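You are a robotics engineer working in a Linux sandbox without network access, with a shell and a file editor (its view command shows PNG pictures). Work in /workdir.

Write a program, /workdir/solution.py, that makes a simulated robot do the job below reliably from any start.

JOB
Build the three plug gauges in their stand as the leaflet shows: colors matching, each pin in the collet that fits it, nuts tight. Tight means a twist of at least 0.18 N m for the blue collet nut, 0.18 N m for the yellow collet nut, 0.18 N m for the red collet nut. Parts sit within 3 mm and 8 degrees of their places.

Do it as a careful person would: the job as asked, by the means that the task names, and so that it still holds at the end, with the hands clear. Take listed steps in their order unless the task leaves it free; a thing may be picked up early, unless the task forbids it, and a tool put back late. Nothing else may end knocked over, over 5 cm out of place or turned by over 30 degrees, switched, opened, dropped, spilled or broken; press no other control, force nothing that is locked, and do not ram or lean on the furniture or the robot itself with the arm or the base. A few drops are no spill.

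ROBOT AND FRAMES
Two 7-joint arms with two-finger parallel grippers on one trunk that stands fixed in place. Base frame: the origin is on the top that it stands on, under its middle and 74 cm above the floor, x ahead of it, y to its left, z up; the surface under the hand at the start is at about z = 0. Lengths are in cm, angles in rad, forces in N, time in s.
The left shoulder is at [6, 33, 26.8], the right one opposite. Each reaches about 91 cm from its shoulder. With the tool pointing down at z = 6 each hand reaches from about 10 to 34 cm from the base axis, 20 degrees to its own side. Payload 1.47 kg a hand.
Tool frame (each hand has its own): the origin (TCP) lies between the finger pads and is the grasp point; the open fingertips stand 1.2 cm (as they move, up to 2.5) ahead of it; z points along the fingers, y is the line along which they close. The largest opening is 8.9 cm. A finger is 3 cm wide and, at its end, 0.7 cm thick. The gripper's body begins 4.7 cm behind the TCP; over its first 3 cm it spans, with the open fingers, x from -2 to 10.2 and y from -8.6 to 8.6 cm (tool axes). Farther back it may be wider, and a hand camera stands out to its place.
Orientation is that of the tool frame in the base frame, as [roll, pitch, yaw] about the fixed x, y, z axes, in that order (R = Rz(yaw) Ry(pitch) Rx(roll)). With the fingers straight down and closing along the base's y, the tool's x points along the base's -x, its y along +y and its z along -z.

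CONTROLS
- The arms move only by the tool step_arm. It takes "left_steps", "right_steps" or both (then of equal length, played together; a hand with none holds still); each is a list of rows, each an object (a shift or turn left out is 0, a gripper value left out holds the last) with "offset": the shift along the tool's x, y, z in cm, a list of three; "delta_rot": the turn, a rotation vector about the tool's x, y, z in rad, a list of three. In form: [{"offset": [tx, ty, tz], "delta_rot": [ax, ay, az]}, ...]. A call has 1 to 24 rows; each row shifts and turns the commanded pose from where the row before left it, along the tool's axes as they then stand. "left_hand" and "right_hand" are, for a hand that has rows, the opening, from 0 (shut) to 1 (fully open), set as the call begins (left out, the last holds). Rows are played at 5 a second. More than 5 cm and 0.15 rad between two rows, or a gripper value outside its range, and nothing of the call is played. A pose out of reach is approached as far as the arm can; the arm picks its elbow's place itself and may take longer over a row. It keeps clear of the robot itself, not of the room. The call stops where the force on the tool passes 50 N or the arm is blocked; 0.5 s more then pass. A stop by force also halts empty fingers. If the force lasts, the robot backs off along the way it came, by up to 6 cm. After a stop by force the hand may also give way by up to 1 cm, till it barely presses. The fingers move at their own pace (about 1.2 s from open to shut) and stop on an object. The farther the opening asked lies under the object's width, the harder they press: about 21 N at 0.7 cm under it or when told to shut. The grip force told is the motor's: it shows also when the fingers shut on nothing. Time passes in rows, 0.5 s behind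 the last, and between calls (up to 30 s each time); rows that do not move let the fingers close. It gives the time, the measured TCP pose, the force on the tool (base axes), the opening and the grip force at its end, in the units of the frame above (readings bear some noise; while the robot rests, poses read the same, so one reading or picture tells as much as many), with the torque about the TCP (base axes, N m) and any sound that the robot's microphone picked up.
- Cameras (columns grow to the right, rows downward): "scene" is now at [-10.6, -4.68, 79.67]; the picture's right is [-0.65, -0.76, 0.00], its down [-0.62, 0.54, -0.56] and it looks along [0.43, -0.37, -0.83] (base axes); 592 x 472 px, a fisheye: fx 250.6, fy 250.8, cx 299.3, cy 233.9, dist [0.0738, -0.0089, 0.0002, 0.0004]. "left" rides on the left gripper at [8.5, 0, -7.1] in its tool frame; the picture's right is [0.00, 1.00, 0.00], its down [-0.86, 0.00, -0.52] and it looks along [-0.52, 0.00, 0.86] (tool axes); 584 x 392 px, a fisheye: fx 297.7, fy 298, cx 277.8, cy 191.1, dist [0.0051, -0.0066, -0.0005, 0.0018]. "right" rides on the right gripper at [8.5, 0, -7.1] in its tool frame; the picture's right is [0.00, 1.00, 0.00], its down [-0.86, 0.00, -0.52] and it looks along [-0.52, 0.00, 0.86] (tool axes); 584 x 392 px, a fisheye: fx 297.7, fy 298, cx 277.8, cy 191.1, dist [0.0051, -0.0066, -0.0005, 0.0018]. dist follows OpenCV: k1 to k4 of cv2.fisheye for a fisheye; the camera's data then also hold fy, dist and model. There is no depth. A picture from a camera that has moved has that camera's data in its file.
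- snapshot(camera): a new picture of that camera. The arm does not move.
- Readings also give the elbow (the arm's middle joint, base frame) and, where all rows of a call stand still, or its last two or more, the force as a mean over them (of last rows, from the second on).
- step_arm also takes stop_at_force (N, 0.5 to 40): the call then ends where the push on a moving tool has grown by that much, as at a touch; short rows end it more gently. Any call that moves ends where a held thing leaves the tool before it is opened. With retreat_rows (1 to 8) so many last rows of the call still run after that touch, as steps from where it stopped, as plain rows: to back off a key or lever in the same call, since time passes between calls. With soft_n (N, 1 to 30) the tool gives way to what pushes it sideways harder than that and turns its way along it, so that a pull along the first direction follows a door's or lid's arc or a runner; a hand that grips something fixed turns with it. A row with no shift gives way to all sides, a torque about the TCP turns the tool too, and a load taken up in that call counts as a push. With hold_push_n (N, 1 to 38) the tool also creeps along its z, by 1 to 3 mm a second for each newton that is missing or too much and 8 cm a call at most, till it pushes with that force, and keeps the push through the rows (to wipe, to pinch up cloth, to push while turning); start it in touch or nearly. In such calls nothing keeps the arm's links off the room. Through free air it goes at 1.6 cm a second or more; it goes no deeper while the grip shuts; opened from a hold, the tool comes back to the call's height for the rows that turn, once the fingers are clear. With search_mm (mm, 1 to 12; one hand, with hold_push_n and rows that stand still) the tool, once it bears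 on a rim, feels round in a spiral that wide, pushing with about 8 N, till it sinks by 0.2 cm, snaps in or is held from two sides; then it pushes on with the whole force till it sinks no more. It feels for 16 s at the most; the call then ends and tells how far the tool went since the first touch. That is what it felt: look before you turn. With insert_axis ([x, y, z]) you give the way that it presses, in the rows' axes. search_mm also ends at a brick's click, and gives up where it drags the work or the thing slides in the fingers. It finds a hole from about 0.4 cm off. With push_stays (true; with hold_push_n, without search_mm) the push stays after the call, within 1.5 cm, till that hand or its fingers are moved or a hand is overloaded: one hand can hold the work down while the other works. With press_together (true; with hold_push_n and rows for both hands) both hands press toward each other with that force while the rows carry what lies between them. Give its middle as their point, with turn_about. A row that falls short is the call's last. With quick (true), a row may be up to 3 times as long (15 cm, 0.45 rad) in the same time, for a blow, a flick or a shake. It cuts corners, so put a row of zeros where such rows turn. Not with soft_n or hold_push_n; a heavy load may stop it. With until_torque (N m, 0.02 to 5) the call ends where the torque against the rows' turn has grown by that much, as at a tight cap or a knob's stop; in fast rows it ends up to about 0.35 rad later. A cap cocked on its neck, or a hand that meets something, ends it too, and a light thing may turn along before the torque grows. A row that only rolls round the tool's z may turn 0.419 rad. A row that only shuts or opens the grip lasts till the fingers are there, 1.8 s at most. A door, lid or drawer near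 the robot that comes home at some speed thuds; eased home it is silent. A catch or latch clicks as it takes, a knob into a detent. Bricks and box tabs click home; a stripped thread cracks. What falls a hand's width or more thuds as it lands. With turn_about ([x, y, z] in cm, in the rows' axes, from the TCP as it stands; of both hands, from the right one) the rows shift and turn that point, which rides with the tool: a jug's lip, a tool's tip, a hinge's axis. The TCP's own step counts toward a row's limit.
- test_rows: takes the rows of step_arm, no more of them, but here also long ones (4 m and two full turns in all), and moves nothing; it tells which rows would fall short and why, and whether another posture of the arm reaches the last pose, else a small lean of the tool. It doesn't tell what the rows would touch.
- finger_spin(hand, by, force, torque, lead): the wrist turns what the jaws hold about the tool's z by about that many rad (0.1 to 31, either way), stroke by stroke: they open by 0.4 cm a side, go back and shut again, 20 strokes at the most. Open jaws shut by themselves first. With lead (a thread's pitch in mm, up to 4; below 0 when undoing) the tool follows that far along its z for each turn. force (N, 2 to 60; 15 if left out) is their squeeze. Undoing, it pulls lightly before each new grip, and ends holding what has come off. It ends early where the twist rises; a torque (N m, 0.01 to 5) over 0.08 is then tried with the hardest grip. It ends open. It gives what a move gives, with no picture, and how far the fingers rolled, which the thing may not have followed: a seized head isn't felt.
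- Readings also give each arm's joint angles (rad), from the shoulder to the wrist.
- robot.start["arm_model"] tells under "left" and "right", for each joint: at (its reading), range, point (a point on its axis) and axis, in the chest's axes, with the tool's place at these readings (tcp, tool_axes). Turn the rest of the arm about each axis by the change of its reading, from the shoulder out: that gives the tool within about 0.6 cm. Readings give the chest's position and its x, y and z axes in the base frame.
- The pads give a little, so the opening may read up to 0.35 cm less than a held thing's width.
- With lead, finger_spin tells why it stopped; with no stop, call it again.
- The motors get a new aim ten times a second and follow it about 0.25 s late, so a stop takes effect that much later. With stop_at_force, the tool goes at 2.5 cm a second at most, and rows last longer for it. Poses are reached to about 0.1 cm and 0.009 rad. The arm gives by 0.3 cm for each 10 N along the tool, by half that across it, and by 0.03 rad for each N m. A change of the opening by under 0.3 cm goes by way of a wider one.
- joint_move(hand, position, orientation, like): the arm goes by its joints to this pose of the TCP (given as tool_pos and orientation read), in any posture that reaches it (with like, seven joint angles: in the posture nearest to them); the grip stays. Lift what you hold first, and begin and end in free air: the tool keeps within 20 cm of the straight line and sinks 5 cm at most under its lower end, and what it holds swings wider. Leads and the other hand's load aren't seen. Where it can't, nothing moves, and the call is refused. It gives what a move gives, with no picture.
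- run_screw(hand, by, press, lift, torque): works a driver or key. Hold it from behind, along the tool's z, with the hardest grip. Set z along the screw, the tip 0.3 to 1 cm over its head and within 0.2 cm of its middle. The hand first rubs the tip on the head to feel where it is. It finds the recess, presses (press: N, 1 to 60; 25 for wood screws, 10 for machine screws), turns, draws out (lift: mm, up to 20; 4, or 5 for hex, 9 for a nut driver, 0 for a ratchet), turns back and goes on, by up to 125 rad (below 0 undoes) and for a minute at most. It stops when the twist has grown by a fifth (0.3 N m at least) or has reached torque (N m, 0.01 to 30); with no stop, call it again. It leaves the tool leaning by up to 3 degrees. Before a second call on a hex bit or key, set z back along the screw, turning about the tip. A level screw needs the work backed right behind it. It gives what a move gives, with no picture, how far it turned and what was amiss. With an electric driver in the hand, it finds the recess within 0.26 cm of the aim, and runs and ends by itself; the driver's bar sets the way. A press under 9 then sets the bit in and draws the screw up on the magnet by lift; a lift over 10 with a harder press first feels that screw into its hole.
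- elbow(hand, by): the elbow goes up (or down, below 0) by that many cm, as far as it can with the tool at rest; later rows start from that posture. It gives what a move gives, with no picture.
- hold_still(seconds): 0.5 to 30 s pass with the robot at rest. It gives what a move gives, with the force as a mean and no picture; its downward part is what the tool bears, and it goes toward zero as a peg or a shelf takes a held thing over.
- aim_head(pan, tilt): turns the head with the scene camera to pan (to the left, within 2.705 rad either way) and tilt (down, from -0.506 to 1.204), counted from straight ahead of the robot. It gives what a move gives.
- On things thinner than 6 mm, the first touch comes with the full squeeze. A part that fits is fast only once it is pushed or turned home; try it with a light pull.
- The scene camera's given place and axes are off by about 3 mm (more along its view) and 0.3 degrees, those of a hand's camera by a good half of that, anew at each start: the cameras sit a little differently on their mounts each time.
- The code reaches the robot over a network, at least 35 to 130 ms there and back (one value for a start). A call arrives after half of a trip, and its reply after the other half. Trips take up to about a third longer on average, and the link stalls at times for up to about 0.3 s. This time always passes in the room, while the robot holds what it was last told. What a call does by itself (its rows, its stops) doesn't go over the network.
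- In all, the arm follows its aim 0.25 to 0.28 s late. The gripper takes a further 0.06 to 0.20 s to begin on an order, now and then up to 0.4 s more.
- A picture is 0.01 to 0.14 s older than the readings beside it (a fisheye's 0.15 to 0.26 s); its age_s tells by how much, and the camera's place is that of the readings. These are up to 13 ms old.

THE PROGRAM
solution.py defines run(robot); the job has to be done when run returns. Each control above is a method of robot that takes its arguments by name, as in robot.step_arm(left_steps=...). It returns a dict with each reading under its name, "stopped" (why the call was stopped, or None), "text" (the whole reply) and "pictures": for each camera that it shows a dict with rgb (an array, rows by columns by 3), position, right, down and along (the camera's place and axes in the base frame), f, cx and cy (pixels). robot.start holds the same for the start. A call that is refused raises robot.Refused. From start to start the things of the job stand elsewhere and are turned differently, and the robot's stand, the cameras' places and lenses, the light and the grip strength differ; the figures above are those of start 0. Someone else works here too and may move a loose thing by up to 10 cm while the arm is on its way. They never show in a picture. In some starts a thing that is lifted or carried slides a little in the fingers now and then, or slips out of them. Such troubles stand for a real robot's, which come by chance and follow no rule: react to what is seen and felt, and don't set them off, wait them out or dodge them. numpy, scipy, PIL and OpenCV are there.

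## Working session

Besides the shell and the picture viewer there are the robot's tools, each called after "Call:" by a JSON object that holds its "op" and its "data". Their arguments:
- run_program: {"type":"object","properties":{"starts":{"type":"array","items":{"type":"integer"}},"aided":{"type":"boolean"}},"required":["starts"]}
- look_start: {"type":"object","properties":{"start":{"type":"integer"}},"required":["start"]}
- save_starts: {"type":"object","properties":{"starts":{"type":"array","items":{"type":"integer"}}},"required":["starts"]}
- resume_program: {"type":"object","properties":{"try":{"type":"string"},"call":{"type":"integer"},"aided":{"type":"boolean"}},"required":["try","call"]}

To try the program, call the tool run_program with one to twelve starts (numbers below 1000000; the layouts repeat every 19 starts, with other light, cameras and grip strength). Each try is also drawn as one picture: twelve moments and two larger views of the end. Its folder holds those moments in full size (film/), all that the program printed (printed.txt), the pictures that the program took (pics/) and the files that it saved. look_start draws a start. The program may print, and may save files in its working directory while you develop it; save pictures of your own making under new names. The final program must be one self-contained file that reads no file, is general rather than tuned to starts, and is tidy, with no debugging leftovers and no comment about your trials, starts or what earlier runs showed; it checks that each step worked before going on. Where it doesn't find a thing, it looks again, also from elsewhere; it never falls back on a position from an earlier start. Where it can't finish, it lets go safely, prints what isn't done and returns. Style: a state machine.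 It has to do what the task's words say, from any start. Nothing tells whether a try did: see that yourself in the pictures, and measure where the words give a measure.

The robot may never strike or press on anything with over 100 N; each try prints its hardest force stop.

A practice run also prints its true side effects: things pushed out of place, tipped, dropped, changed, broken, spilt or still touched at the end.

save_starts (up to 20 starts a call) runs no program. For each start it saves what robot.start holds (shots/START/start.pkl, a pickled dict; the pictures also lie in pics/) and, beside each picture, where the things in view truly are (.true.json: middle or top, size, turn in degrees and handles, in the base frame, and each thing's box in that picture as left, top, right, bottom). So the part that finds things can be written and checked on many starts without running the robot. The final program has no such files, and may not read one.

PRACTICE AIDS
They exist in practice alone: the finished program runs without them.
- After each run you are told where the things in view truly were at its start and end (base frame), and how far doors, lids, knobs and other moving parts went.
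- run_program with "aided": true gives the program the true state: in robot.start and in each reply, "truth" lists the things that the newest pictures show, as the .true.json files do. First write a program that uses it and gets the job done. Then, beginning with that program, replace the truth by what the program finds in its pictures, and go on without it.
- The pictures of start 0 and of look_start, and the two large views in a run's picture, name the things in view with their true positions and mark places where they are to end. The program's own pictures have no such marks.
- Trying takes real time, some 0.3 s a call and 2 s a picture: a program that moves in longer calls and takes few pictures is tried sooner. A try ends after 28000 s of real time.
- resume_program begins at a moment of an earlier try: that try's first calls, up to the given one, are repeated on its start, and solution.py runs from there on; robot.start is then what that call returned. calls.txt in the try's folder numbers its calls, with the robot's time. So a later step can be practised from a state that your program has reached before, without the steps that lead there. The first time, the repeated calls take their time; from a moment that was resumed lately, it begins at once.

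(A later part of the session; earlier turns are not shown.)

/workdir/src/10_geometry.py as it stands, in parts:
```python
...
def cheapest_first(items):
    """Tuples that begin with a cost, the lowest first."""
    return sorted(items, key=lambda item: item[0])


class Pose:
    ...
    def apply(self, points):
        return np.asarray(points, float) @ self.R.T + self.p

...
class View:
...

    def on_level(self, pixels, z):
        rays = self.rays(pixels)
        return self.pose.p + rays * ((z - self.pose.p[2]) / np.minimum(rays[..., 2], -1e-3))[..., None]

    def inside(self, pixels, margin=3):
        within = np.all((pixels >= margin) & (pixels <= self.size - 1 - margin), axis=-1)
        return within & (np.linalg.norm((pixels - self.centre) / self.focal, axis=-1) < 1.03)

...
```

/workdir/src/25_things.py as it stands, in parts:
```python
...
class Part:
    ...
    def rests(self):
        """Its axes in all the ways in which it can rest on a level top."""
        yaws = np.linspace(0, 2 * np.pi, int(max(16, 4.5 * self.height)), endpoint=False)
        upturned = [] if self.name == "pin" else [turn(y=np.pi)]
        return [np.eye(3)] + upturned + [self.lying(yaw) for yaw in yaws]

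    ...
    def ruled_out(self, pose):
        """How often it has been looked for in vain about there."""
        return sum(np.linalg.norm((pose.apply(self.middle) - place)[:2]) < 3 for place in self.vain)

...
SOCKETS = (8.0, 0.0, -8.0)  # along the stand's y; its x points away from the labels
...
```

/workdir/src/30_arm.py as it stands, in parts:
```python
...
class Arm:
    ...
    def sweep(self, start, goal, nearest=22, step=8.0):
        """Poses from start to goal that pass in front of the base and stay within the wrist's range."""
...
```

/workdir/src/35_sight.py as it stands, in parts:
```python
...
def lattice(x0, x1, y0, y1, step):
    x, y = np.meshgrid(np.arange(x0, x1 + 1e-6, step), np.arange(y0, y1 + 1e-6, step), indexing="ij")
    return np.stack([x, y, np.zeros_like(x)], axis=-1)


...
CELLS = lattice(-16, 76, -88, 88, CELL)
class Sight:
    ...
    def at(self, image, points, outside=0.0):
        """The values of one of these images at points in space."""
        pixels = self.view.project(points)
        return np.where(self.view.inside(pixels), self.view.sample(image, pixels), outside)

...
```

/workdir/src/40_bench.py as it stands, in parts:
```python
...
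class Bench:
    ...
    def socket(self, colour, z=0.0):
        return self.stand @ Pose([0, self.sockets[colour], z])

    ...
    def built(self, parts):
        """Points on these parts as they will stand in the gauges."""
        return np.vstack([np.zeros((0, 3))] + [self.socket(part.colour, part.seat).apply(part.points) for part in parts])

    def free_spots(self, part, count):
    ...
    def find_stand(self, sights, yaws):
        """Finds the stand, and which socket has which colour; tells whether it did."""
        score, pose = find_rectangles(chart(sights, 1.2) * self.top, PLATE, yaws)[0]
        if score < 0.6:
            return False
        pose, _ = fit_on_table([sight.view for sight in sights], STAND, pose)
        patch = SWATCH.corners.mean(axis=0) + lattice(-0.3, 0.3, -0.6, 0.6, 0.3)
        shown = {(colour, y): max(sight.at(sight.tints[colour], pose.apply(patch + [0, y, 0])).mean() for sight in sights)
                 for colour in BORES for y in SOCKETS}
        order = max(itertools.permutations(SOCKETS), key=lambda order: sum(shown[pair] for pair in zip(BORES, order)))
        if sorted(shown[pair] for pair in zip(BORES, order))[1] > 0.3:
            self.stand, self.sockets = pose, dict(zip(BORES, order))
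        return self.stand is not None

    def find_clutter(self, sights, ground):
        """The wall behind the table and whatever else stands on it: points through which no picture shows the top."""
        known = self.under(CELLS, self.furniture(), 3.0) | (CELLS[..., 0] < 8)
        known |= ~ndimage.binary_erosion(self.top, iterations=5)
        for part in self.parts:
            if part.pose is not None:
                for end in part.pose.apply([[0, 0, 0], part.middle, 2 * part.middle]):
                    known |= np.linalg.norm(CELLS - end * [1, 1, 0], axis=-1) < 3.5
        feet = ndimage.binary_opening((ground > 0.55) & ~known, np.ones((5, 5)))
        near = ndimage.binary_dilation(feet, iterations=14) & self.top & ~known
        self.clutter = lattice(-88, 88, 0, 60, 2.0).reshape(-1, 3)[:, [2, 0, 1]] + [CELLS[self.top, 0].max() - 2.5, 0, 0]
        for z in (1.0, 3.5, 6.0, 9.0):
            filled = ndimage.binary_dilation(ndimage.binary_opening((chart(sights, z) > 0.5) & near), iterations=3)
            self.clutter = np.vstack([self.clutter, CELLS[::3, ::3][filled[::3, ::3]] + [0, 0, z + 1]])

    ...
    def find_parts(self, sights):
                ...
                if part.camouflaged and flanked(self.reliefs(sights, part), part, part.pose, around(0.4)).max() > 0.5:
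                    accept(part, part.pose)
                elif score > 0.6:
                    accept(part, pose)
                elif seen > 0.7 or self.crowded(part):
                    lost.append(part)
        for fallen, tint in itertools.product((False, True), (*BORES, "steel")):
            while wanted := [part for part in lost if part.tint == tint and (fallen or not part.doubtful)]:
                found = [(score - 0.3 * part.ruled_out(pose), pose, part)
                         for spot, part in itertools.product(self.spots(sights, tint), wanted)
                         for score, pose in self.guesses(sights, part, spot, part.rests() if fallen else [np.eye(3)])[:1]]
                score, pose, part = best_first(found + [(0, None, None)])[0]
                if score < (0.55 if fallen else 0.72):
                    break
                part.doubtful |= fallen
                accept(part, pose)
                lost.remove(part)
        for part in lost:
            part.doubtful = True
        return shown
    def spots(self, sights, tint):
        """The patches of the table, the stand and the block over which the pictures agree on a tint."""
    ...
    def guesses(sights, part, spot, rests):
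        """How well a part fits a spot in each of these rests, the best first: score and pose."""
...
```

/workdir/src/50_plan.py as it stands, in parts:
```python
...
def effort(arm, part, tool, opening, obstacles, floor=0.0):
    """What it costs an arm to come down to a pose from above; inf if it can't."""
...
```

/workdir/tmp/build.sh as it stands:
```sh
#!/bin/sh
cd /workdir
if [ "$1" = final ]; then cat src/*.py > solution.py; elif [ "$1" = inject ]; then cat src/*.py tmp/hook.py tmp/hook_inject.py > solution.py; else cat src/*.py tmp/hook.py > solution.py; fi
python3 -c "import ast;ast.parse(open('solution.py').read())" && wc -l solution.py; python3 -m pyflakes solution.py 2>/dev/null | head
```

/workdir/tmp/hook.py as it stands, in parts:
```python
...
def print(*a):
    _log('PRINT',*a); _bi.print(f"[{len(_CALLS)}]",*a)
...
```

```bash
cd /workdir && cat src/35_sight.py src/50_plan.py
```

```text
# ----------------------------------------------------------------------------
# Reading pictures: colours against the table top, footprints and parts
# ----------------------------------------------------------------------------

def lattice(x0, x1, y0, y1, step):
    x, y = np.meshgrid(np.arange(x0, x1 + 1e-6, step), np.arange(y0, y1 + 1e-6, step), indexing="ij")
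    return np.stack([x, y, np.zeros_like(x)], axis=-1)


def around(reach):
    """Level shifts of up to this reach."""
    return lattice(-reach, reach, -reach, reach, reach / 5).reshape(-1, 3)


CELL = 0.4
CELLS = lattice(-16, 76, -88, 88, CELL)


class Sight:
    """What a picture shows pixel by pixel: the tints of the parts, and what is not bare table."""

    def __init__(self, view):
        self.view = view
        smooth = cv2.GaussianBlur(view.rgb, (0, 0), 0.6)
        pixels = view.project(lattice(0, 50, -55, 55, 1.5).reshape(-1, 3))
        pixels = pixels[view.inside(pixels)]
        if len(pixels) < 50:
            pixels = view.centre + lattice(-150, 150, -150, 50, 10)[..., :2].reshape(-1, 2)
        sample = view.sample(smooth, pixels) + 1
        sample = sample[sample[:, 1] >= 0.6 * np.percentile(sample[:, 1], 75)]
        table = np.median(sample[:, 1]) * np.median(sample / sample[:, 1:2], axis=0)
        level = np.log(smooth / table.astype(np.float32) + 0.06)
        red, blue, light = level[..., 0] - level[..., 1], level[..., 2] - level[..., 1], level[..., 1]
        strange = np.maximum.reduce([blue - red / 2, np.abs(red) / 2, -blue / 4]) + np.maximum(-light - 0.6, 0)
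        self.strange = ndimage.grey_closing(np.clip((strange - 0.01) / 0.05, 0, 1), 3)
        shares = {"red": np.minimum(red, 0.6 + 2 * blue) / 0.6, "yellow": np.minimum(-blue, 0.8 - red) / 0.5,
                  "blue": np.minimum(blue - red - 0.15, 2 * blue - 0.2) / 0.45}
        self.tints = {name: np.clip(2 * share - 0.5, 0, 1) for name, share in shares.items()}
        other = ndimage.grey_dilation(np.maximum.reduce([light < -1.1, *self.tints.values()]), 5)
        self.tints["steel"] = self.strange * (1 - other)

    def afresh(self):
        """A copy from which things can be struck."""
        sight = copy.copy(self)
        sight.tints = {name: image.copy() for name, image in self.tints.items()}
        return sight

    def view_of(self, part):
        """The picture in which a loose part's outline is best found: for steel, one without highlights."""
        view = copy.copy(self.view)
        if part.tint == "steel":
            view.rgb = np.dstack([ndimage.grey_opening(view.rgb.mean(axis=2), 7), 40 * self.strange]).astype(np.float32)
        return view

    def at(self, image, points, outside=0.0):
        """The values of one of these images at points in space."""
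        pixels = self.view.project(points)
        return np.where(self.view.inside(pixels), self.view.sample(image, pixels), outside)

    def silhouette(self, solids, pose):
        """The pixels that a thing covers, with a small margin."""
        mask = np.zeros(self.strange.shape, np.uint8)
        for solid in solids:
            points = pose.apply(np.vstack([solid.corners, points_along(solid.starts, solid.ends, 3.0)[0]]))
            points = points[unit(self.view.pose.local(points))[:, 2] > 0.3]
            if len(points) > 2:
                cv2.fillConvexPoly(mask, cv2.convexHull(np.round(self.view.project(points)).astype(np.int32)), 1)
        return cv2.dilate(mask, np.ones((5, 5), np.uint8))

    def strike(self, tints, solids, pose):
        """Takes a thing that is accounted for out of the pictures of these tints."""
        free = 1 - self.silhouette(solids, pose)
        for tint in tints:
            self.tints[tint] *= free

    def match(self, part, pose, shifts):
        """For a part at each shift: how well its tint fills its outline and no more, and how much is in sight."""
        view, eye = self.view, pose.local(self.view.pose.p)
        middle = pose.apply(part.middle)
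        moves = view.project(middle + shifts[:, None]) - view.project(middle)
        shares = []
        for shape, margin in ((part.paint, -0.3), (part.coarse, 0.35)):
            points, outward, _ = shape.edges(eye)
            pixels = view.project(pose.apply(points + margin * outward)) + moves
            inside, tinted = view.inside(pixels), view.sample(self.tints[part.tint], pixels)
            told = np.minimum(1 - view.sample(self.strange, pixels) + tinted, 1)
            shares.append((np.mean(inside * tinted, axis=1), np.mean(inside * told, axis=1)))
        (within, seen), (beyond, seen_beyond) = shares
        return within / np.maximum(seen, 0.75) - beyond / np.maximum(seen_beyond, 0.75), seen


class Relief:
    """The slopes of brightness in a picture, with some things left out; a pin shows in them against any ground."""

    def __init__(self, sight, things):
        self.view = sight.view
        light = np.log(cv2.GaussianBlur(self.view.rgb.mean(axis=2), (0, 0), 1.0) + 10)
        covered = np.max([sight.silhouette(solids, pose) for pose, solids in things + self.view.blockers], axis=0)
        self.image = np.dstack([*np.gradient(light)[::-1], 1 - covered]).astype(np.float32)

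    def flanks(self, part, pose, shifts):
        """For a pin at each shift: along how much of it both its long edges show, and how much is in sight."""
        axis = pose.apply(np.outer(np.linspace(0.7, 5.9, 9), [0, 0, 1])) + shifts[:, None]
        across = BORES[part.colour] / 2 * unit(np.cross(pose.R[:, 2], axis - self.view.pose.p))
        sides = self.view.project(np.array([axis + across, axis - across]))
        x, y = np.moveaxis(unit(sides[0] - sides[1]), -1, 0)
        dx, dy, free = np.moveaxis([self.view.sample(self.image, side) for side in sides], -1, 0)
        edge = np.clip((np.abs(dx * x + dy * y) - np.abs(dx * y - dy * x)) / 0.02, 0, 1).min(axis=0)
        seen = (free * self.view.inside(sides)).min(axis=0)
        return np.mean(edge * seen, axis=1), seen.mean(axis=1)


def flanked(reliefs, part, pose, shifts):
    """For a pin at each shift, how well its long edges show in all the pictures (to 1)."""
    shown, seen = np.sum([relief.flanks(part, pose, shifts) for relief in reliefs], axis=0)
    return shown / np.maximum(seen, 0.55 if len(reliefs) == 1 else 1.7)


def rate(sights, part, pose, shifts):
    """The shift at which a part fits all the pictures best: its score (to 1), its share in sight, its pose."""
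    middle = pose.apply(part.middle)
    sights = [sight for sight in sights if sight.view.inside(sight.view.project(middle), -20)]
    if not sights:
        return 0.0, 0.0, pose
    scores, seen = np.transpose([sight.match(part, pose, shifts) for sight in sights], (1, 0, 2))
    weights = seen ** 2 / [[np.linalg.norm(sight.view.pose.p - middle)] for sight in sights] + 1e-9
    score = np.average(scores, axis=0, weights=weights)
    best = np.argmax(score - 0.01 * np.linalg.norm(shifts, axis=1))
    return score[best], seen[:, best].max(), pose.shifted(*shifts[best])


def chart(sights, z):
    """A map at a height: 0 where some picture shows bare table through it, 1 where none does, 0.5 if unseen."""
    least = np.min([sight.at(sight.strange, CELLS + [0, 0, z], np.inf) for sight in sights], axis=0)
    return np.where(np.isinf(least), 0.5, least).astype(np.float32)


def find_rectangles(cells, solid, yaws, count=1):
    """Where the foot of a solid stands out best in a map: scores and poses."""
    low, high = solid.corners.min(axis=0), solid.corners.max(axis=0)
    half = np.ceil((np.linalg.norm(solid.corners[:, :2], axis=1).max() + 1.5) / CELL) * CELL
    window = lattice(-half, half, -half, half, CELL)
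    scores = []
    for yaw in yaws:
        local = upright(0, 0, 0, yaw).local(window)
        beyond = np.maximum(low - local, local - high)[..., :2].max(axis=-1)
        inner = np.clip(0.5 - beyond / CELL, 0, 1)
        rim = np.clip(0.5 - (beyond - 1.2) / CELL, 0, 1) - inner
        scores.append(cv2.filter2D(cells, -1, (inner / inner.sum() - rim / rim.sum()).astype(np.float32)))
    score, turns, found = np.max(scores, axis=0), np.argmax(scores, axis=0), []
    for _ in range(count):
        cell = np.unravel_index(score.argmax(), score.shape)
        found.append((score[cell], upright(*CELLS[cell], yaws[turns[cell]])))
        score[np.linalg.norm(CELLS - CELLS[cell], axis=-1) < half / 2] = 0
    return found


def fit_on_table(views, shape, pose, reaches=(6, 4, 3, 2)):
    """Slides and turns a shape till it fits the pictures: its pose and the fit."""
    def moved(x):
        return pose.nudged([x[0], x[1], 0, 0, 0, x[2]])

    fit = Fit(lambda x: [(view, view.pose, shape, moved(x)) for view in views], [0.5, 0.5, 0.05], reaches)
    return moved(fit.x), fit


def fit_part(views, part, pose, freedom, reach=5):
    """Shifts and turns a part about its middle, in the ways that are free, till it fits: its pose and the support."""
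    def moved(x):
        return (pose @ Pose(part.middle)).nudged(x * freedom) @ Pose(-part.middle)

    fit = Fit(lambda x: [(view, view.pose, part.shape, moved(x)) for view in views],
              [0.3, 0.3, 0.1, 0.03, 0.03, 0.15], (reach, min(reach, 4), 3, 2, 2))
    return moved(fit.x), fit.support


# ----------------------------------------------------------------------------
# Planning: how to hold a part, with which arm, and along which way
# ----------------------------------------------------------------------------

Way = collections.namedtuple("Way", "cost arm pose tool opening targets")
PAD = lattice(-2.2, 2.2, -2.4, 1.0, 0.1).reshape(-1, 3)[:, [0, 2, 1]]  # on and beside a pad, from the middle of its tip


def lean_cost(lean):
    return abs(lean) * (2 + 4 * abs(lean)) + 12 * max(-0.5 - lean, 0)


STYLES = sorted((lean_cost(lean) + abs(aside) + aside ** 2 + 2 * (SLACK - slack), lean, aside, slack)
                for lean in (0.0, -0.25, 0.25, -0.5, 0.5, 0.75, 1.0) for aside in (0, -1, 1, -2.2, 2.2)
                for slack in (SLACK, 0.8))


def lowest(pose, boxes):
    """The height of the lowest corner of boxes that ride on a pose."""
    return pose.p[2] + np.minimum(boxes[:, 0::2] * pose.R[2], boxes[:, 1::2] * pose.R[2]).sum(axis=1).min()


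def clearance(points, poses, boxes, floor=0.0):
    """The least gap from boxes that ride on the poses to the points, up to ROOMY; 0 if they meet the floor."""
    low, high = boxes[:, 0::2], boxes[:, 1::2]
    least = ROOMY
    for pose in poses:
        bottom = lowest(pose, boxes)
        if bottom < floor + 0.03 or least == 0:
            return 0.0
        local = pose.local(points[points[:, 2] > max(bottom - least, floor + 0.05)])
        local = local[np.all((local > low.min(axis=0) - least) & (local < high.max(axis=0) + least), axis=1), None]
        outside = np.maximum(np.maximum(low - local, local - high), 0)
        least = np.sqrt(np.sum(outside * outside, axis=2).min(initial=least ** 2))
    return least


def densely(path):
    """The poses of a path with others close together between them."""
    for start, goal in zip(path, path[1:]):
        step = np.r_[goal.p - start.p, rotvec(goal.R @ start.R.T)]
        for share in spaced(np.linalg.norm(step[:3]) + 10 * np.linalg.norm(step[3:]), 2.0):
            yield start.nudged(step * share)


def descent(goal, height):
    """Poses on the way straight down to goal, close enough together to test it."""
    return [goal.shifted(z=height * (1 - share)) for share in spaced(height, 3.0)[1:]]


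def effort(arm, part, tool, opening, obstacles, floor=0.0):
    """What it costs an arm to come down to a pose from above; inf if it can't."""
    cost = arm.strain(tool) + arm.strain(tool.shifted(z=10)) / 2 + 0.3 * abs(np.sin(tool.yaw))
    if np.isinf(cost):
        return cost
    gap = min(clearance(obstacles, densely([tool, tool.shifted(z=14)]), hand_boxes(opening), floor),
              arm.forearm_gap(tool, obstacles))
    tried = sum(np.linalg.norm((tool.p - other.p)[:2]) < 3 and tool.angle_to(other) < 0.6 for other in part.tried)
    return cost + 2 / gap - 2 / ROOMY + 6 * tried if gap > 0.25 else np.inf


def grips(part, pose, lean, aside):
    """The tool poses with this lean whose pads bear well on a part and clear its floor, each with its cost."""
    if standing(pose):
        yaws = pose.yaw + np.linspace(0, 2 * np.pi, part.sides or 24, endpoint=False)
    else:
        yaws = heading(pose) + np.arange(4) * np.pi / 2
    for yaw in yaws:
        axes = tool_down(0, 0, 0, yaw, lean).R
        axis = pose.R[:, 2] @ axes
        on_pad = PAD[:, None] + (np.linspace(*part.zone, 25)[:, None] - part.pinch) * axis
        contact = np.ptp(part.zone) * np.mean((np.abs(on_pad[..., 0]) < 1.42) & (on_pad[..., 2] < -0.05), axis=1)
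        tips = pose.apply([0, 0, part.pinch]) + axes[:, 1] * axis[1] * (part.middle[2] - part.pinch) - PAD @ axes.T
        costs = 6 * np.maximum(0.8 - contact, 0) + np.linalg.norm(PAD - [aside, 0, -1], axis=1) + 3 * abs(axis[1])
        costs[(contact < 0.3) | (tips[:, 2] - 1.5 * abs(axes[2, 0]) < part.floor(pose) + 0.1)] = np.inf
        tool = Pose(tips[costs.argmin()], axes)
        if np.isfinite(costs.min()):
            yield costs.min(), tool @ Pose([0, 0, -fingertips(part.width(pose.inverse() @ tool))])


def deepest(bench, part, hold):
    """How low a held part's foot goes before the fingers meet its gauge; None if it doesn't get in."""
    seat, boxes = bench.socket(part.colour), hand_boxes(part.width(hold))[:FINGER_BOXES]
    below = [other for other in bench.gauge(part.colour) if other.seated]
    points = np.vstack([bench.built(below), seat.apply(column(4.0, 1.2, 3.8).surface(0.4))])
    for z in np.arange(part.seat, part.mouth - 0.5, 0.1):
        if clearance(points, densely([seat.at_height(z) @ hold, seat.at_height(part.mouth) @ hold]), boxes) > 0.1:
            return z
    return None


def seatings(bench, arm, part, hold):
    """The poses in which a part held so can go into its gauge, the best first, each with its cost."""
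    depth = None if abs(hold.lean) > 1.7 else deepest(bench, part, hold)
    if depth is None:
        return []
    obstacles = bench.obstacles(without=[other for other in bench.gauge(part.colour) if other.seated] + [part])
    everything, body, found = bench.obstacles(without=[part]), hand_boxes(part.width(hold))[FINGER_BOXES:], []
    for yaw in np.linspace(0, 2 * np.pi, part.sides or 24, endpoint=False):
        target = bench.socket(part.colour, depth) @ upright(0, 0, 0, yaw)
        cost = effort(arm, part, target @ hold, part.width(hold) + SLACK, obstacles)
        if np.isfinite(cost) and clearance(everything, [target.at_height(part.seat) @ hold], body) > 0.25:
            found.append((cost + lean_cost(hold.lean), target))
    return cheapest_first(found)


def resting_leans(part, hold):
    """How a part held so can be put down or tipped on its side: the cost, the tool's lean, and how far it falls."""
    lying, pin = np.pi / 2 - part.slope, part.name == "pin"
    detour = 2 if pin else 6 + 4 * part.setbacks
    tipping = 0.1 if part.name == "nut" else 0.55  # a nut that is tipped over does not stay on its side
    rests = (0, 8 * pin, 0), (lying, detour, tipping), (-lying, detour, tipping), (np.pi, 30 + 2 * detour, 0)
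    by_its_ends = abs(hold.R[2, 1]) > 0.7
    for tilt, cost, play in [(-hold.lean, detour, 0)] if by_its_ends else rests:
        level = wrap(hold.lean + tilt)
        lean = np.clip(level, -0.6, 1.15)
        tool = part.resting(tool_down(0, 0, 0, 0, lean).R @ hold.R.T, np.zeros(3)) @ hold
        fall = max(0.15 - lowest(tool, hand_boxes(part.width(hold))), 0)
        if abs(level - lean) <= play and fall < 1.0:
            yield cost + lean_cost(lean) + 15 * abs(level - lean) + 15 * fall, lean, fall


def set_downs(bench, arm, part, hold, rests):
    """The poses in which a part held so can be put on an open place of the table, the best first, with their costs."""
    obstacles, opening, found = bench.obstacles(without=[part]), min(part.width(hold) + SLACK, MAX_OPENING), []
    for (far, spot), (rest, lean, fall) in itertools.product(bench.free_spots(part, 10), rests):
        for yaw in np.linspace(0, 2 * np.pi, 12, endpoint=False):
            target = part.resting(tool_down(0, 0, 0, yaw, lean).R @ hold.R.T, spot + [0, 0, fall])
            cost = effort(arm, part, target @ hold, opening, obstacles)
            if np.isfinite(cost):
                found.append((cost + far + rest, target))
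    return cheapest_first(found)


def ways(bench, arms, part, pose, obstacles, due=True, styles=STYLES):
    """The ways to take a part, about the best first. One with no targets only serves to put it down elsewhere."""
    waiting, seats, room = [], {}, {}

    def putting_down(arm, hold):
        rest, lean, fall = min(resting_leans(part, hold), default=(99, 0, 0))
        key = (arm, round(lean, 1))
        if lean > 0.6 and key not in room:
            room[key] = (set_downs(bench, arm, part, hold, [(0, lean, fall)]) or [[99]])[0][0]
        return rest + room.get(key, 0)

    for least, lean, aside, slack in styles:
        waiting = cheapest_first(waiting)
        while waiting and waiting[0].cost < least + 1:
            yield waiting.pop(0)
        for aspect, arm in itertools.product(part.aspects(pose), arms):
            for cost, tool in grips(part, aspect, lean, aside):
                hold = aspect.inverse() @ tool
                opening = min(part.width(hold) + slack, MAX_OPENING)
                cost += least + effort(arm, part, tool, opening, obstacles, part.floor(pose))
                cost += np.linalg.norm(tool.p - arm.pose.p) / 80 + tool.angle_to(arm.pose) / 20
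                if np.isinf(cost):
                    continue
                key = (arm, *np.round([hold.lean, hold.p[2], part.width(hold)], 1))
                if key not in seats:
                    seats[key] = seatings(bench, arm, part, hold)[:4] if due else []
                if seats[key]:
                    waiting.append(Way(cost + seats[key][0][0], arm, aspect, tool, opening, [t for _, t in seats[key]]))
                waiting.append(Way(cost + putting_down(arm, hold) + 20 * due, arm, aspect, tool, opening, []))
    yield from cheapest_first(waiting)


def course(arm, start, goal, nearest=22, straight=True, step=8.0):
    """Poses from start to goal, with a leaning hand brought upright for the way if so asked."""
    first, last = (tool_down(*pose.p, pose.yaw) if straight and abs(pose.lean) > 0.55 else pose
                   for pose in (start, goal))
    return [start] + [first] * (first is not start) + arm.sweep(first, last, nearest, step) + [goal] * (last is not goal)


def raised(path, boxes, obstacles, margin, floor):
    """A path with its poses lifted as far as it takes to keep a margin from all things; None if that doesn't help."""
    lifts = []
    for leg in zip(path, path[1:]):
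        poses = list(densely(leg))
        lifts.append(next((z for z in np.arange(0, 26, 1.0)
                           if min(lowest(pose, boxes) for pose in poses) + z > floor
                           and clearance(obstacles, [pose.shifted(z=z) for pose in poses], boxes) >= margin), None))
        if lifts[-1] is None:
            return None
    lifts = np.maximum(lifts[:1] + lifts, lifts + lifts[-1:])
    lifts = np.minimum(np.maximum.accumulate(lifts), np.maximum.accumulate(lifts[::-1])[::-1])
    return [pose.shifted(z=lift) for pose, lift in zip(path, lifts)]


def route(arm, goal, boxes, obstacles, laden, then=()):
    """A free way to goal that the arm can follow, and on through the poses `then`; None if there is none."""
    start = arm.pose
    end = goal.at_height(min(goal.p[2], start.p[2])) if laden else goal
    leaning = max(abs(start.lean), abs(goal.lean)) > 0.55
    for height, nearest in ((0, 22), (0, 30), (20, 22), (30, 26)):
        first, last = (pose.at_height(max(pose.p[2], height)) for pose in (start, end))
        for straight in (True, False)[:1 + leaning]:
            path = course(arm, first, last, nearest, straight, 4.0 if laden else 8.0)
            path = raised(path, boxes, obstacles, 1.4, LIFT - 0.4) or raised(path, boxes, obstacles, 0.4, LIFT - 0.4)
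            if path and arm.reaches(path + [goal, *then]):
                return path + [goal]
    return None
```

```bash
cd /workdir && sed -n 1,280p src/60_job.py
```

```text
# ----------------------------------------------------------------------------
# The job, as a state machine: each state returns the next one
# ----------------------------------------------------------------------------

class Job:
    def __init__(self, robot):
        self.link = Link(robot)
        self.arms = [Arm(self.link, name) for name in ("left", "right")]
        self.bench = Bench([arm.base for arm in self.arms])
        self.calibrated = False
        self.hemmed = []    # parts that are to be moved before the gauges rise beside them
        self.tight = set()
        self.setbacks = 0
        self.arm = None     # the arm at work
        self.part = None    # the part that it works on
        self.hold = None    # the tool's pose in that part's frame
        self.target = None  # the part's frame where it is to go

    def run(self):
        state = self.survey
        while state:
            try:
                state = state()
            except (Trouble, ValueError, LookupError, ArithmeticError, cv2.error) as trouble:
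                print(f"{state.__name__}{f' ({self.part})' if self.part else ''}: {trouble}")
                self.setbacks += 1
                state = self.recover if self.setbacks < 4 * PATIENCE else self.finish
        self.report()

    # ---- moving and looking

    @property
    def laden(self):
        return self.part is not None and self.part.held

    def route(self, arm, goal, opening=None, then=()):
        """A free way for a hand with what it holds."""
        boxes = hand_boxes(max(arm.opening, opening or 0))
        if self.laden and arm is self.arm:
            points = self.hold.local(self.part.corners)
            boxes = np.vstack([boxes, np.column_stack([points.min(axis=0), points.max(axis=0)]).ravel()])
        return route(arm, goal, boxes, self.bench.obstacles(), self.laden and arm is self.arm, then)

    def travel(self, arm, goal, opening=None, then=()):
        """Goes to goal if there is a free way, and tells whether there was."""
        path = self.route(arm, goal, opening, then)
        if path:
            arm.move(path, stride=2.5 if self.laden else 3.2, opening=opening)
        return bool(path)

    def park(self, arm):
        rest = arm.stance(27, 0.4, 36, 1.1, 0.45)
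        if np.linalg.norm(arm.pose.p - rest.p) > 3 and (self.bench.stand is None or not self.travel(arm, rest)):
            high = arm.pose.at_height(max(arm.pose.p[2], 34))
            arm.move(course(arm, high, rest))
        arm.straighten()

    def use(self, arm):
        """Makes room for an arm to work."""
        for other in self.arms:
            if other is not arm:
                self.park(other)
        self.arm = arm

    def look_around(self, place):
        """Pictures of a place from up to three sides."""
        obstacles, stops = self.bench.obstacles(), {}
        for arm in self.arms:
            tools = [(far, tool_down(*place[:2], max(place[2] + 10, 17) + far, yaw) @ Pose([5 + 1.4 * far, 0, 0]))
                     for far in (0, 5) for yaw in np.linspace(0, 2 * np.pi, 12, endpoint=False)]
            stops[arm] = cheapest_first((effort(arm, self.part, tool, 6.0, obstacles) + far, tool) for far, tool in tools)
        views = []
        for arm in sorted(self.arms, key=lambda arm: sum(min(cost, 10) for cost, _ in stops[arm])):
            for cost, tool in stops[arm]:
                if len(views) < 3 and cost < 10 and all(tool.angle_to(view.tool) > 1.5 for view in views):
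                    self.use(arm)
                    if self.travel(arm, tool, 6.0):
                        views.append(arm.look())
            if len(views) > 1:
                break
        return [Sight(view) for view in views]

    def stand_over(self, z, opening, stroke=0.0):
        """Brings a hand that can turn back by stroke over the part's gauge; returns its pose at this height."""
        bench, part = self.bench, self.part
        obstacles, spot = bench.obstacles(without=bench.gauge(part.colour)), bench.socket(part.colour).p
        options = []
        for arm, yaw in itertools.product(self.arms, np.linspace(0, 2 * np.pi, 24, endpoint=False)):
            tools = [tool_down(*spot[:2], z, yaw - stroke * share) for share in spaced(stroke, 0.45)]
            cost = max(effort(arm, part, tool, opening, obstacles) for tool in tools)
            if cost < 15:
                options.append((cost + (tools[0].angle_to(arm.pose) / 3 if arm is self.arm else 1.5), arm, tools))
        for _, arm, tools in cheapest_first(options)[:12]:
            self.use(arm)
            if self.travel(arm, tools[0].shifted(z=5), opening, tools):
                return tools[0]
        raise Trouble("no arm can get over it")

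    def toil(self, part, gone=(), built=()):
        """How hard it would be to lift a part, with some parts gone from their places and some built in."""
        obstacles = np.vstack([self.bench.obstacles(without=[part, *gone]), self.bench.built(built)])
        return next(ways(self.bench, self.arms, part, part.pose, obstacles, due=False), [np.inf])[0]

    # ---- states: finding things

    def survey(self):
        """Looks over the whole table, from more places as long as something is missing."""
        bench = self.bench
        self.part = None
        for arm in sorted(self.arms, key=lambda arm: -arm.side * arm.pose.p[1]):
            self.park(arm)
        self.link("aim_head", pan=0, tilt=1.2)
        self.link("hold_still", seconds=0.5)
        views = [View(self.link("snapshot", camera="scene")["pictures"]["scene"])] + [arm.look() for arm in self.arms]
        for stance in ((31, -0.8, 36, 0.8, 0.4), (42, -0.45, 36, 1.6, 0.4), (26, -1.25, 36, 1.0, 0.45),
                       (27, 1.2, 36, 1.2, 0.45)):
            for arm in self.arms:
                path = arm.sweep(arm.pose, arm.stance(*stance))
                if arm.reaches(path):
                    arm.move(path, opening=MAX_OPENING)
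                    views.append(arm.look())
                    self.park(arm)
            shown = bench.map_table([Sight(view) for view in views])
            if all(part in shown and part.setbacks < 2 or part.seated for part in bench.parts):
                break
        if bench.stand is None:
            print("The stand is not to be seen.")
            return self.finish
        return self.choose if self.calibrated else self.calibrate

    def calibrate(self):
        """Finds how each hand's camera sits on its mount, from pictures of the stand from all sides."""
        bench = self.bench
        for arm in sorted(self.arms, key=lambda arm: -arm.polar(bench.stand.p)[0]):
            self.use(arm)
            bearing, views = arm.polar(bench.stand.p)[1], []
            for swivel, z in ((0.9, 20), (2.3, 14), (3.9, 20), (5.3, 14)):
                if self.travel(arm, tool_down(*bench.stand.p[:2], z, bearing + arm.side * swivel)):
                    views.append(bench.screened(arm.look(), []))
            if len(views) < 2:
                continue

            def arrange(x):
                stand = bench.stand.nudged([x[0], x[1], 0, 0, 0, x[2]])
                return [(view, view.tool @ arm.mount.nudged(x[3:]), STAND, stand) for view in views]

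            fit = Fit(arrange, [1, 1, 0.05] + [0.2] * 3 + [0.004] * 3, (8, 6, 5, 4, 3, 2, 2))
            if fit.support < 0.6:
                bench.stand = None
                raise Trouble("the stand does not fit its pictures")
            bench.stand, arm.mount = arrange(fit.x)[0][3], arm.mount.nudged(fit.x[3:])
        self.calibrated = True
        for part in bench.loose():
            step = bench.parts.index(part)
            if self.toil(part, bench.parts[:step], bench.parts[:step]) > max(14, self.toil(part) + 3):
                self.hemmed.append(part)
        return self.choose

    def choose(self):
        """Takes up the next step of the leaflet that is still to do."""
        bench = self.bench
        self.hemmed = [part for part in self.hemmed if part.setbacks < 3]
        for part in self.hemmed + bench.parts:
            gauge = bench.gauge(part.colour)
            ready = part in self.hemmed or all(earlier.seated for earlier in gauge[:gauge.index(part)])
            if ready and part.setbacks < PATIENCE:
                self.part = part
                if not part.seated:
                    return self.examine if part.pose is None or part.doubtful else self.approach
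                if part.name == "nut" and part not in self.tight:
                    return self.tighten
        self.part = None
        return self.finish

    def examine(self):
        """Looks from close by at a part that may have fallen; if it is missing, wherever it could be."""
        bench, part = self.bench, self.part
        if bench.in_block(part):
            raise Trouble("the pin block is not to be seen")
        socket = bench.socket(part.colour, part.seat)
        leads = part.leads + [socket.p] + list(lattice(14, 46, -54, 54, 27).reshape(-1, 3))
        for _ in range(len(leads) + 3):
            if part.pose is None and not leads:
                break
            place = leads.pop(0) if part.pose is None else part.pose.apply(part.middle)
            sights = self.look_around(place)
            if sights and part not in self.hemmed and np.linalg.norm((place - socket.p)[:2]) < 4:
                z = bench.in_gauge(part, [sight.view for sight in sights])
                if z is not None:
                    part.pose, part.doubtful = socket.at_height(z), False
                    part.seated = part.name == "nut" and z < part.seat + 0.3
                    return self.choose if part.name == "nut" else self.press if z < part.mouth - 0.5 else self.approach
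            if sights:
                bench.find_parts(sights)
            if part.pose is not None and np.linalg.norm((part.pose.apply(part.middle) - place)[:2]) < 6:
                if sights and bench.identify(sights, part):
                    return self.approach
                part.vain.append(part.pose.apply(part.middle))
                part.pose = None
            if part.name == "pin" and len(sights) > 1 and bench.find_pin(sights, part, place):
                return self.approach
        part.setbacks += PATIENCE // 3
        raise Trouble("it is nowhere to be seen")

    # ---- states: taking a part

    def plan(self):
        """Picks the arm and the grip for the part, and goes to hover over it; tells whether there is a way."""
        bench, part, failed = self.bench, self.part, []
        for way in ways(bench, self.arms, part, part.pose, bench.obstacles(without=[part]), part not in self.hemmed):
            if len(failed) > 60 or any(way.arm is other.arm and way.tool.angle_to(other.tool) < 0.2
                                       and bool(way.targets) >= bool(other.targets) for other in failed):
                continue
            self.use(way.arm)
            hold, hover = way.pose.inverse() @ way.tool, way.tool.shifted(z=12)
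            path = self.route(way.arm, hover, way.opening, descent(way.tool, 12))
            onward = [course(way.arm, hover, target.at_height(part.mouth + 2) @ hold, step=20) + [target @ hold]
                      for target in way.targets]
            if path and (not onward or any(way.arm.reaches(path + [way.tool] + poses) for poses in onward)):
                part.pose, self.hold = way.pose, hold
                way.arm.move(path, opening=way.opening)
                return True
            failed.append(way if path else way._replace(targets=[]))
        return False

    def make_room(self):
        """For a part that no arm can take: has a loose part beside it moved first, if that helps."""
        part = self.part
        away = {other: np.linalg.norm(other.pose.p - part.pose.p) for other in self.bench.loose()}
        near = [other for other, gap in away.items() if other is not part and gap < 15 and other.setbacks < 2]
        if part in self.hemmed:
            self.hemmed.remove(part)
        elif near and self.toil(part, near) < self.toil(part):
            self.hemmed.append(min(near, key=lambda other: (self.toil(part, [other]), away[other])))
        else:
            raise Trouble("no arm can take it")
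        part.setbacks += 1
        return self.choose

    def locate(self, again):
        """Looks at the part from the working hand; it, or anything else, may have been moved."""
        bench, part = self.bench, self.part
        sight, before = Sight(self.arm.look()), part.pose
        shown = bench.find_parts([sight])
        if bench.in_block(part):
            if not bench.find_block([sight]):
                raise Trouble("the pin block is not where it was")
        elif again and part in shown and part.apart(before, part.pose) < 0.7:
            if bench.refine(sight, part) < 0.55:
                part.pose = before
        elif bench.refine(sight, part) < (0.45 if part in shown else 0.7):
            raise Trouble("it is not where it was")

    def over_top(self, gap):
        """The tool's pose for the grip, lifted till the fingertips are this far over the part."""
        pick = self.part.pose @ self.hold
        top = self.part.pose.apply(self.part.corners)[:, 2].max()
        return pick.shifted(z=top + gap - lowest(pick, hand_boxes(self.arm.opening)))

    def approach(self):
        """Comes down over the part with a look from high and one from low, and starts anew if it has moved."""
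        part = self.part
        for _ in range(6):
            if not self.plan():
                return self.make_room
            planned = part.pose
            for last in (False, True):
                self.locate(last)
                if part.doubtful:
                    part.setbacks += 1
                    return self.choose
                pick, things = part.pose @ self.hold, self.bench.obstacles(without=[part])
                free = clearance(things, densely([pick, self.arm.pose]), hand_boxes(self.arm.opening), -1.0) > 0.05
                if not free or part.apart(planned, part.pose) > 0.8 or planned.angle_to(part.pose) > 0.15:
                    break
                if last:
                    return self.grasp
                self.arm.move([self.over_top(2.0)], stride=2.5)
```

```bash
cd /workdir && sed -n 281,532p src/60_job.py
```

```text
        raise Trouble("it does not stay in one place")

    def grasp(self):
        arm, bench, part = self.arm, self.bench, self.part
        pick = part.pose @ self.hold
        arm.settle(self.over_top(0.7), 0.12)
        if arm.play(arm.rows([pick], 0.5), stop_at_force=6):
            if arm.pose.p[2] > pick.p[2] + 0.3:
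                raise Trouble("the fingers meet something on the way down")
            pick = pick.at_height(arm.pose.p[2] + 0.05)
        arm.settle(pick)
        arm.grip(0.0)
        offset = arm.pose.local(part.pose.p) - self.hold.inverse().p
        self.hold = self.hold @ Pose(-offset * [1, 0, 1])
        if not self.fits_fingers(0.11 if bench.in_block(part) else 0.33):
            if bench.in_block(part) and arm.opening < 0.4:
                del bench.holes[part.colour]
                part.pose = None
            raise Trouble(f"the fingers shut on {arm.opening:.2f} cm")
        part.held, part.leads = True, [part.pose.p]
        arm.move([pick.shifted(z=LIFT)], stride=0.5)
        if bench.in_block(part):
            del bench.holes[part.colour]
        return self.carry

    def fits_fingers(self, tolerance=0.33):
        """Whether the opening is the part's width; a handle may have rolled from its corners to its flats."""
        holds = [self.hold] + [upright(0, 0, 0, np.pi / 6) @ self.hold] * bool(self.part.sides)
        self.hold = min(holds, key=lambda hold: abs(self.arm.opening - self.part.width(hold)))
        return abs(self.arm.opening - self.part.width(self.hold)) < tolerance

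    def measure_hold(self):
        """Sees how the part sits between the fingers; returns the picture."""
        part, picture = self.part, self.arm.look()
        if not self.fits_fingers():
            raise Trouble("it has slipped in the fingers")
        view, pads = self.bench.screened(picture, [part]), Pose([0, 0, fingertips(self.arm.opening) - 0.5])
        inside = pads.inverse() @ self.hold.inverse()

        def fitted(lean, slide):
            """Its pose if it slid about so far while the tool had this lean: how likely, how well shown, the pose."""
            def held(x):
                return pads.nudged([*turn(y=-lean) @ x[:3], 0, x[3], 0]) @ inside

            spread, reaches = ([0.1, 0.05, 1.0, 0.08], (4, 3, 2, 2)) if slide else ([0.1, 0.05, 0.1, 0.02], (3, 2, 2))
            fit = Fit(lambda x: [(view, view.pose, part.shape, view.tool @ held(x))], spread, reaches, [0, 0, slide, 0])
            shift = (self.hold @ held(fit.x)).apply(part.middle) - part.middle
            doubt = 0.03 * (bool(slide) + abs(shift[2])) + 0.4 * min(np.hypot(*shift[:2]), 0.5)
            return fit.support - doubt, fit.support, held(fit.x)

        leans = [view.tool.lean] + [0.0] * int(abs(view.tool.lean) > 0.2)
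        fits = [fitted(0.0, 0.0)] + [fitted(lean, slide) for slide in np.arange(0.2, 2.1, 0.3) for lean in leans]
        _, support, held = best_first(fits)[0]
        if support < 0.3:
            raise Trouble("it does not sit in the fingers as it should")
        self.hold, part.pose = held.inverse(), view.tool @ held
        return picture

    # ---- states: placing it

    def tool_at(self, z):
        """The tool's pose that puts the held part's foot at this height over its target."""
        return self.target.at_height(z) @ self.hold

    def foot(self):
        return (self.arm.pose @ self.hold.inverse()).p[2]

    def carry(self):
        part = self.part
        self.measure_hold()
        for _, target in [] if part in self.hemmed else seatings(self.bench, self.arm, part, self.hold)[:6]:
            self.target = target
            if self.travel(self.arm, self.tool_at(part.mouth + 1.5), then=[target @ self.hold]):
                return self.insert
        return self.set_down

    def aim(self, view):
        """Sets the target on what the part goes into, as the hand sees that."""
        bench = self.bench
        shapes = [(bench.screened(view, [part]), part.shape, part.pose)
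                  for part in bench.gauge(self.part.colour) if part.seated]
        shapes.append((bench.screened(view, []), STAND, bench.stand))
        fit = Fit(lambda x: [(view, view.pose, shape, pose.shifted(*x)) for view, shape, pose in shapes],
                  [0.1, 0.1], (4, 3, 2))
        if fit.support < 0.4:
            raise Trouble("its place does not look as it should")
        self.target = Pose(bench.socket(self.part.colour).shifted(*fit.x).p, self.target.R)

    def insert(self):
        """Lowers the part into its gauge as far as the fingers let it, feeling for the way in if it bears on a rim."""
        arm, part = self.arm, self.part
        arm.settle(self.tool_at(part.mouth + 1.5), 0.15)
        self.aim(self.measure_hold())
        depth = deepest(self.bench, part, self.hold)
        if depth is None:
            return self.set_down
        arm.settle(self.tool_at(part.mouth + 0.4), 0.05)
        down, home = (-arm.pose.R[2]).tolist(), depth == part.seat
        for attempt in range(3):
            if attempt:
                arm.play([STILL] * 3, hold_push_n=6, search_mm=1 + 2 * attempt, insert_axis=down)
            if self.foot() > depth + 0.15:
                arm.shift([0, 0, depth - 0.4 * home - self.foot()], stride=0.25, stop_at_force=4)
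            if self.foot() < depth + 0.25:
                break
        if home:
            arm.play([STILL] * 4, hold_push_n=7, insert_axis=down)
        if not self.fits_fingers():
            raise Trouble("it has slipped in the fingers")
        if self.foot() > depth + 0.3:
            raise Trouble(f"it stays {self.foot() - depth:.1f} cm too high")
        self.let_go(self.target.at_height(depth))
        return self.confirm if home else self.press

    def let_go(self, pose):
        """Opens the fingers from a part that has this pose, and rises clear of it."""
        arm, part = self.arm, self.part
        arm.grip(min(arm.opening + SLACK, MAX_OPENING))
        part.held, part.pose, self.hold = False, pose, pose.inverse() @ arm.pose
        arm.move([self.over_top(0.5)], stride=1.0)
        arm.move([arm.pose.shifted(z=3)], stride=2.0)

    def confirm(self):
        part = self.part
        z = self.bench.in_gauge(part, [self.arm.look()])
        if z is None or z > part.seat + 0.4 and part.name == "nut":
            raise Trouble("it is not seen in its place")
        if z > part.seat + 0.4:
            return self.press
        part.seated, part.tried = True, []
        return self.choose

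    def press(self):
        """Pushes a part that stands in its gauge home with the shut fingertips, and feels that it is there."""
        part = self.part
        tool = self.stand_over(part.seat + part.height + fingertips(0.0), 0.0)
        arm, above = self.arm, part.mouth - part.seat
        arm.grip(0.0)
        arm.settle(tool.shifted(z=above), 0.12)
        if arm.shift([0, 0, -above - 0.5], stride=0.25, stop_at_force=4):
            arm.play([STILL] * 4, hold_push_n=7)
        above = arm.pose.p[2] - tool.p[2]
        arm.move([arm.pose.shifted(z=4)], stride=1.0)
        if abs(above) > 0.3:
            raise Trouble(f"its top is {above:+.1f} cm from where it should be")
        part.seated, part.pose = True, self.bench.socket(part.colour, part.seat)
        return self.choose

    def set_down(self):
        """Puts the held part on an open place from which it can be taken straight to its gauge."""
        bench, part = self.bench, self.part
        obstacles, plain = bench.obstacles(without=[part]), [style for style in STYLES if style[2:] == (0, SLACK)]
        targets = []
        for _, target in set_downs(bench, self.arm, part, self.hold, resting_leans(part, self.hold)):
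            if len(targets) < 12 and all(part.apart(target, other) > part.height / 2 for other in targets):
                targets.append(target)

        def promising(target):
            pose = part.resting(target.R, target.apply(part.middle) * [1, 1, 0])
            way = next(ways(bench, self.arms, part, pose, obstacles, styles=plain), None)
            return way is not None and bool(way.targets)

        for target in itertools.chain(filter(promising, targets), targets):
            if self.travel(self.arm, (target @ self.hold).shifted(z=LIFT), then=[target @ self.hold]):
                break
        else:
            raise Trouble("there is no place to put it down")
        for z in target.p[2] + np.array([-0.1, 0.15]):
            if self.foot() > z + 0.1:
                self.arm.shift([0, 0, z - self.foot()], stride=0.3, stop_at_force=3)
        self.let_go(target)
        if part in self.hemmed:
            self.hemmed.remove(part)
        part.doubtful, part.leads = True, [target.p]
        part.setbacks += 1
        return self.choose

    def tighten(self):
        bench, part = self.bench, self.part
        width = np.ptp(part.corners[:, 1])
        tool = self.stand_over(part.pose.p[2] + part.pinch - 1 + fingertips(width), width + SLACK, stroke=2.1)
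        arm = self.arm
        arm.settle(tool.shifted(z=2.5), 0.12)
        arm.move([tool], stride=0.5, stop_at_force=6)
        arm.settle(tool)
        if part.tried:
            self.link("finger_spin", hand=arm.name, by=-1.5, force=30, lead=-10 * PITCH)
        turned, stopped = 0.0, None
        while turned < 32 and not stopped:
            reply = self.link("finger_spin", hand=arm.name, by=4 * np.pi, force=15, torque=TWIST, lead=10 * PITCH)
            turned, stopped = turned + max(reply["fingers rolled"], 1.0), reply["stopped"]
        arm.move([arm.pose.shifted(z=2.5)], stride=1.0, opening=width + SLACK)
        arm.move([arm.pose.shifted(z=4)], stride=2.0)
        z = bench.in_gauge(part, [arm.look()])
        if z is None:
            part.seated = False
            raise Trouble("it is not seen in its place")
        part.pose = part.pose.at_height(z)
        if "torque asked" not in (stopped or "") or z > NUT_HOME + 0.25:
            raise Trouble("it has not come tight")
        self.tight.add(part)
        return self.choose

    # ---- states: setbacks and the end

    def recover(self):
        """Tries again with a part that is still held; else gets clear and looks everything over."""
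        arm, part = self.arm, self.part
        if part:
            part.setbacks += 1
            part.doubtful = not part.seated and not self.bench.in_block(part)
        if self.laden and arm.opening < 0.4:
            part.held = False
            part.leads.insert(0, arm.pose.p * [1, 1, 0])
            if not self.bench.in_block(part):
                part.pose, part.doubtful = None, True
        elif part and arm:
            part.tried.append(arm.pose)
        if self.laden and part.setbacks < PATIENCE:
            self.bench.holes.pop(part.colour if part.name == "pin" else None, None)
            arm.shift([0, 0, LIFT], stride=1.0)
            return self.carry if part.setbacks % 3 else self.set_down
        self.withdraw()
        return self.survey

    def withdraw(self):
        """Lowers whatever is held till it rests, opens the fingers and lifts the hand."""
        arm = self.arm
        if self.laden:
            arm.shift([0, 0, -self.part.floor(arm.pose @ self.hold.inverse())], stride=0.5, stop_at_force=4)
            self.part.held, self.part.pose = False, None
        if arm:
            if 0.4 < arm.opening and arm.reading("finger_force") > 3:
                arm.grip(min(arm.opening + SLACK, MAX_OPENING))
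            arm.shift([0, 0, np.clip(22 - arm.pose.p[2], 0.1, 12)], stride=1.5)

    def finish(self):
        with contextlib.suppress(Trouble):
            self.withdraw()
        for arm in self.arms:
            with contextlib.suppress(Trouble):
                self.park(arm)

    def report(self):
        undone = [f"the {part} is not in its place" for part in self.bench.parts if not part.seated]
        undone += [f"the {part} is not tight" for part in self.bench.parts
                   if part.name == "nut" and part.seated and part not in self.tight]
        print("Not done: " + "; ".join(undone) if undone else "All three gauges are built and their nuts are tight.")


def run(robot):
    Job(robot).run()
```

```bash
cd /workdir && cp -r src old/src_v5 && python3 - <<'EOF'
import re
def sub(path, old, new):
    s = open(path).read()
    assert s.count(old) == 1, (path, old)
    open(path, "w").write(s.replace(old, new))

sub("src/10_geometry.py", '''    def on_level(self, pixels, z):
        rays = self.rays(pixels)
        return self.pose.p + rays * ((z - self.pose.p[2]) / np.minimum(rays[..., 2], -1e-3))[..., None]

''', "")
sub("src/40_bench.py", '''        return np.vstack([np.zeros((0, 3))] + [self.socket(part.colour, part.seat).apply(part.points) for part in parts])
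''', '''        clouds = [self.socket(part.colour, part.seat).apply(part.points) for part in parts]
        return np.vstack([np.zeros((0, 3)), *clouds])
''')
sub("src/40_bench.py", '''        shown = {(colour, y): max(sight.at(sight.tints[colour], pose.apply(patch + [0, y, 0])).mean() for sight in sights)
                 for colour in BORES for y in SOCKETS}
''', '''        shown = {(colour, y): max(sight.at(sight.tints[colour], pose.apply(patch + [0, y, 0])).mean()
                                  for sight in sights) for colour in BORES for y in SOCKETS}
''')
sub("src/40_bench.py", '''        self.clutter = lattice(-88, 88, 0, 60, 2.0).reshape(-1, 3)[:, [2, 0, 1]] + [CELLS[self.top, 0].max() - 2.5, 0, 0]
''', '''        wall = lattice(-88, 88, 0, 60, 2.0).reshape(-1, 3)[:, [2, 0, 1]]
        self.clutter = wall + [CELLS[self.top, 0].max() - 2.5, 0, 0]
''')
sub("src/40_bench.py", '''                found = [(score - 0.3 * part.ruled_out(pose), pose, part)
                         for spot, part in itertools.product(self.spots(sights, tint), wanted)
                         for score, pose in self.guesses(sights, part, spot, part.rests() if fallen else [np.eye(3)])[:1]]
''', '''                rests = {part: part.rests() if fallen else [np.eye(3)] for part in wanted}
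                found = [(score - 0.3 * part.ruled_out(pose), pose, part)
                         for spot, part in itertools.product(self.spots(sights, tint), wanted)
                         for score, pose in self.guesses(sights, part, spot, rests[part])[:1]]
''')
sub("src/50_plan.py", '''    return [start] + [first] * (first is not start) + arm.sweep(first, last, nearest, step) + [goal] * (last is not goal)
''', '''    middle = arm.sweep(first, last, nearest, step)
    return [start] + [first] * (first is not start) + middle + [goal] * (last is not goal)
''')
sub("src/60_job.py", '''            stops[arm] = cheapest_first((effort(arm, self.part, tool, 6.0, obstacles) + far, tool) for far, tool in tools)
''', '''            stops[arm] = cheapest_first((effort(arm, self.part, tool, 6.0, obstacles) + far, tool)
                                        for far, tool in tools)
''')
EOF
grep -n "\.rays(\|def rays" src/*.py; awk 'length > 120 {print FILENAME": "FNR": "length}' src/*.py
```

```text
src/10_geometry.py:117:    def rays(self, pixels):
```

```bash
cd /workdir && python3 - <<'EOF'
s = open("src/10_geometry.py").read()
a = s.index("    def rays(self, pixels):")
b = s.index("    def inside(self, pixels, margin=3):")
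open("src/10_geometry.py", "w").write(s[:a] + s[b:])
EOF
tmp/build.sh final && python3 - <<'EOF'
import ast, re, collections
src = open("/workdir/solution.py").read()
tree = ast.parse(src)
names = collections.Counter(re.findall(r"[A-Za-z_][A-Za-z_0-9]*", src))
for node in ast.walk(tree):
    if isinstance(node, (ast.FunctionDef, ast.ClassDef)) and names[node.name] < 2 and not node.name.startswith("__"):
        print("unused def", node.name)
for node in tree.body:
    if isinstance(node, ast.Assign):
        for t in ast.walk(node.targets[0]):
            if isinstance(t, ast.Name) and names[t.id] < 2:
                print("unused const", t.id)
attrs = collections.Counter(n.attr for n in ast.walk(tree) if isinstance(n, ast.Attribute) and isinstance(n.ctx, ast.Load))
for n in ast.walk(tree):
    if isinstance(n, ast.Attribute) and isinstance(n.ctx, ast.Store) and not attrs[n.attr]:
        print("unread attr", n.attr, n.lineno)
EOF
grep -n "open(\|pickle\|truth\|print(" solution.py; python3 -c "import solution; print('ok')"; cp solution.py old/final_a.py
```

```text
1922 solution.py
1416:                print(f"{state.__name__}{f' ({self.part})' if self.part else ''}: {trouble}")
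1519:            print("The stand is not to be seen.")
1918:        print("Not done: " + "; ".join(undone) if undone else "All three gauges are built and their nuts are tight.")
ok
```

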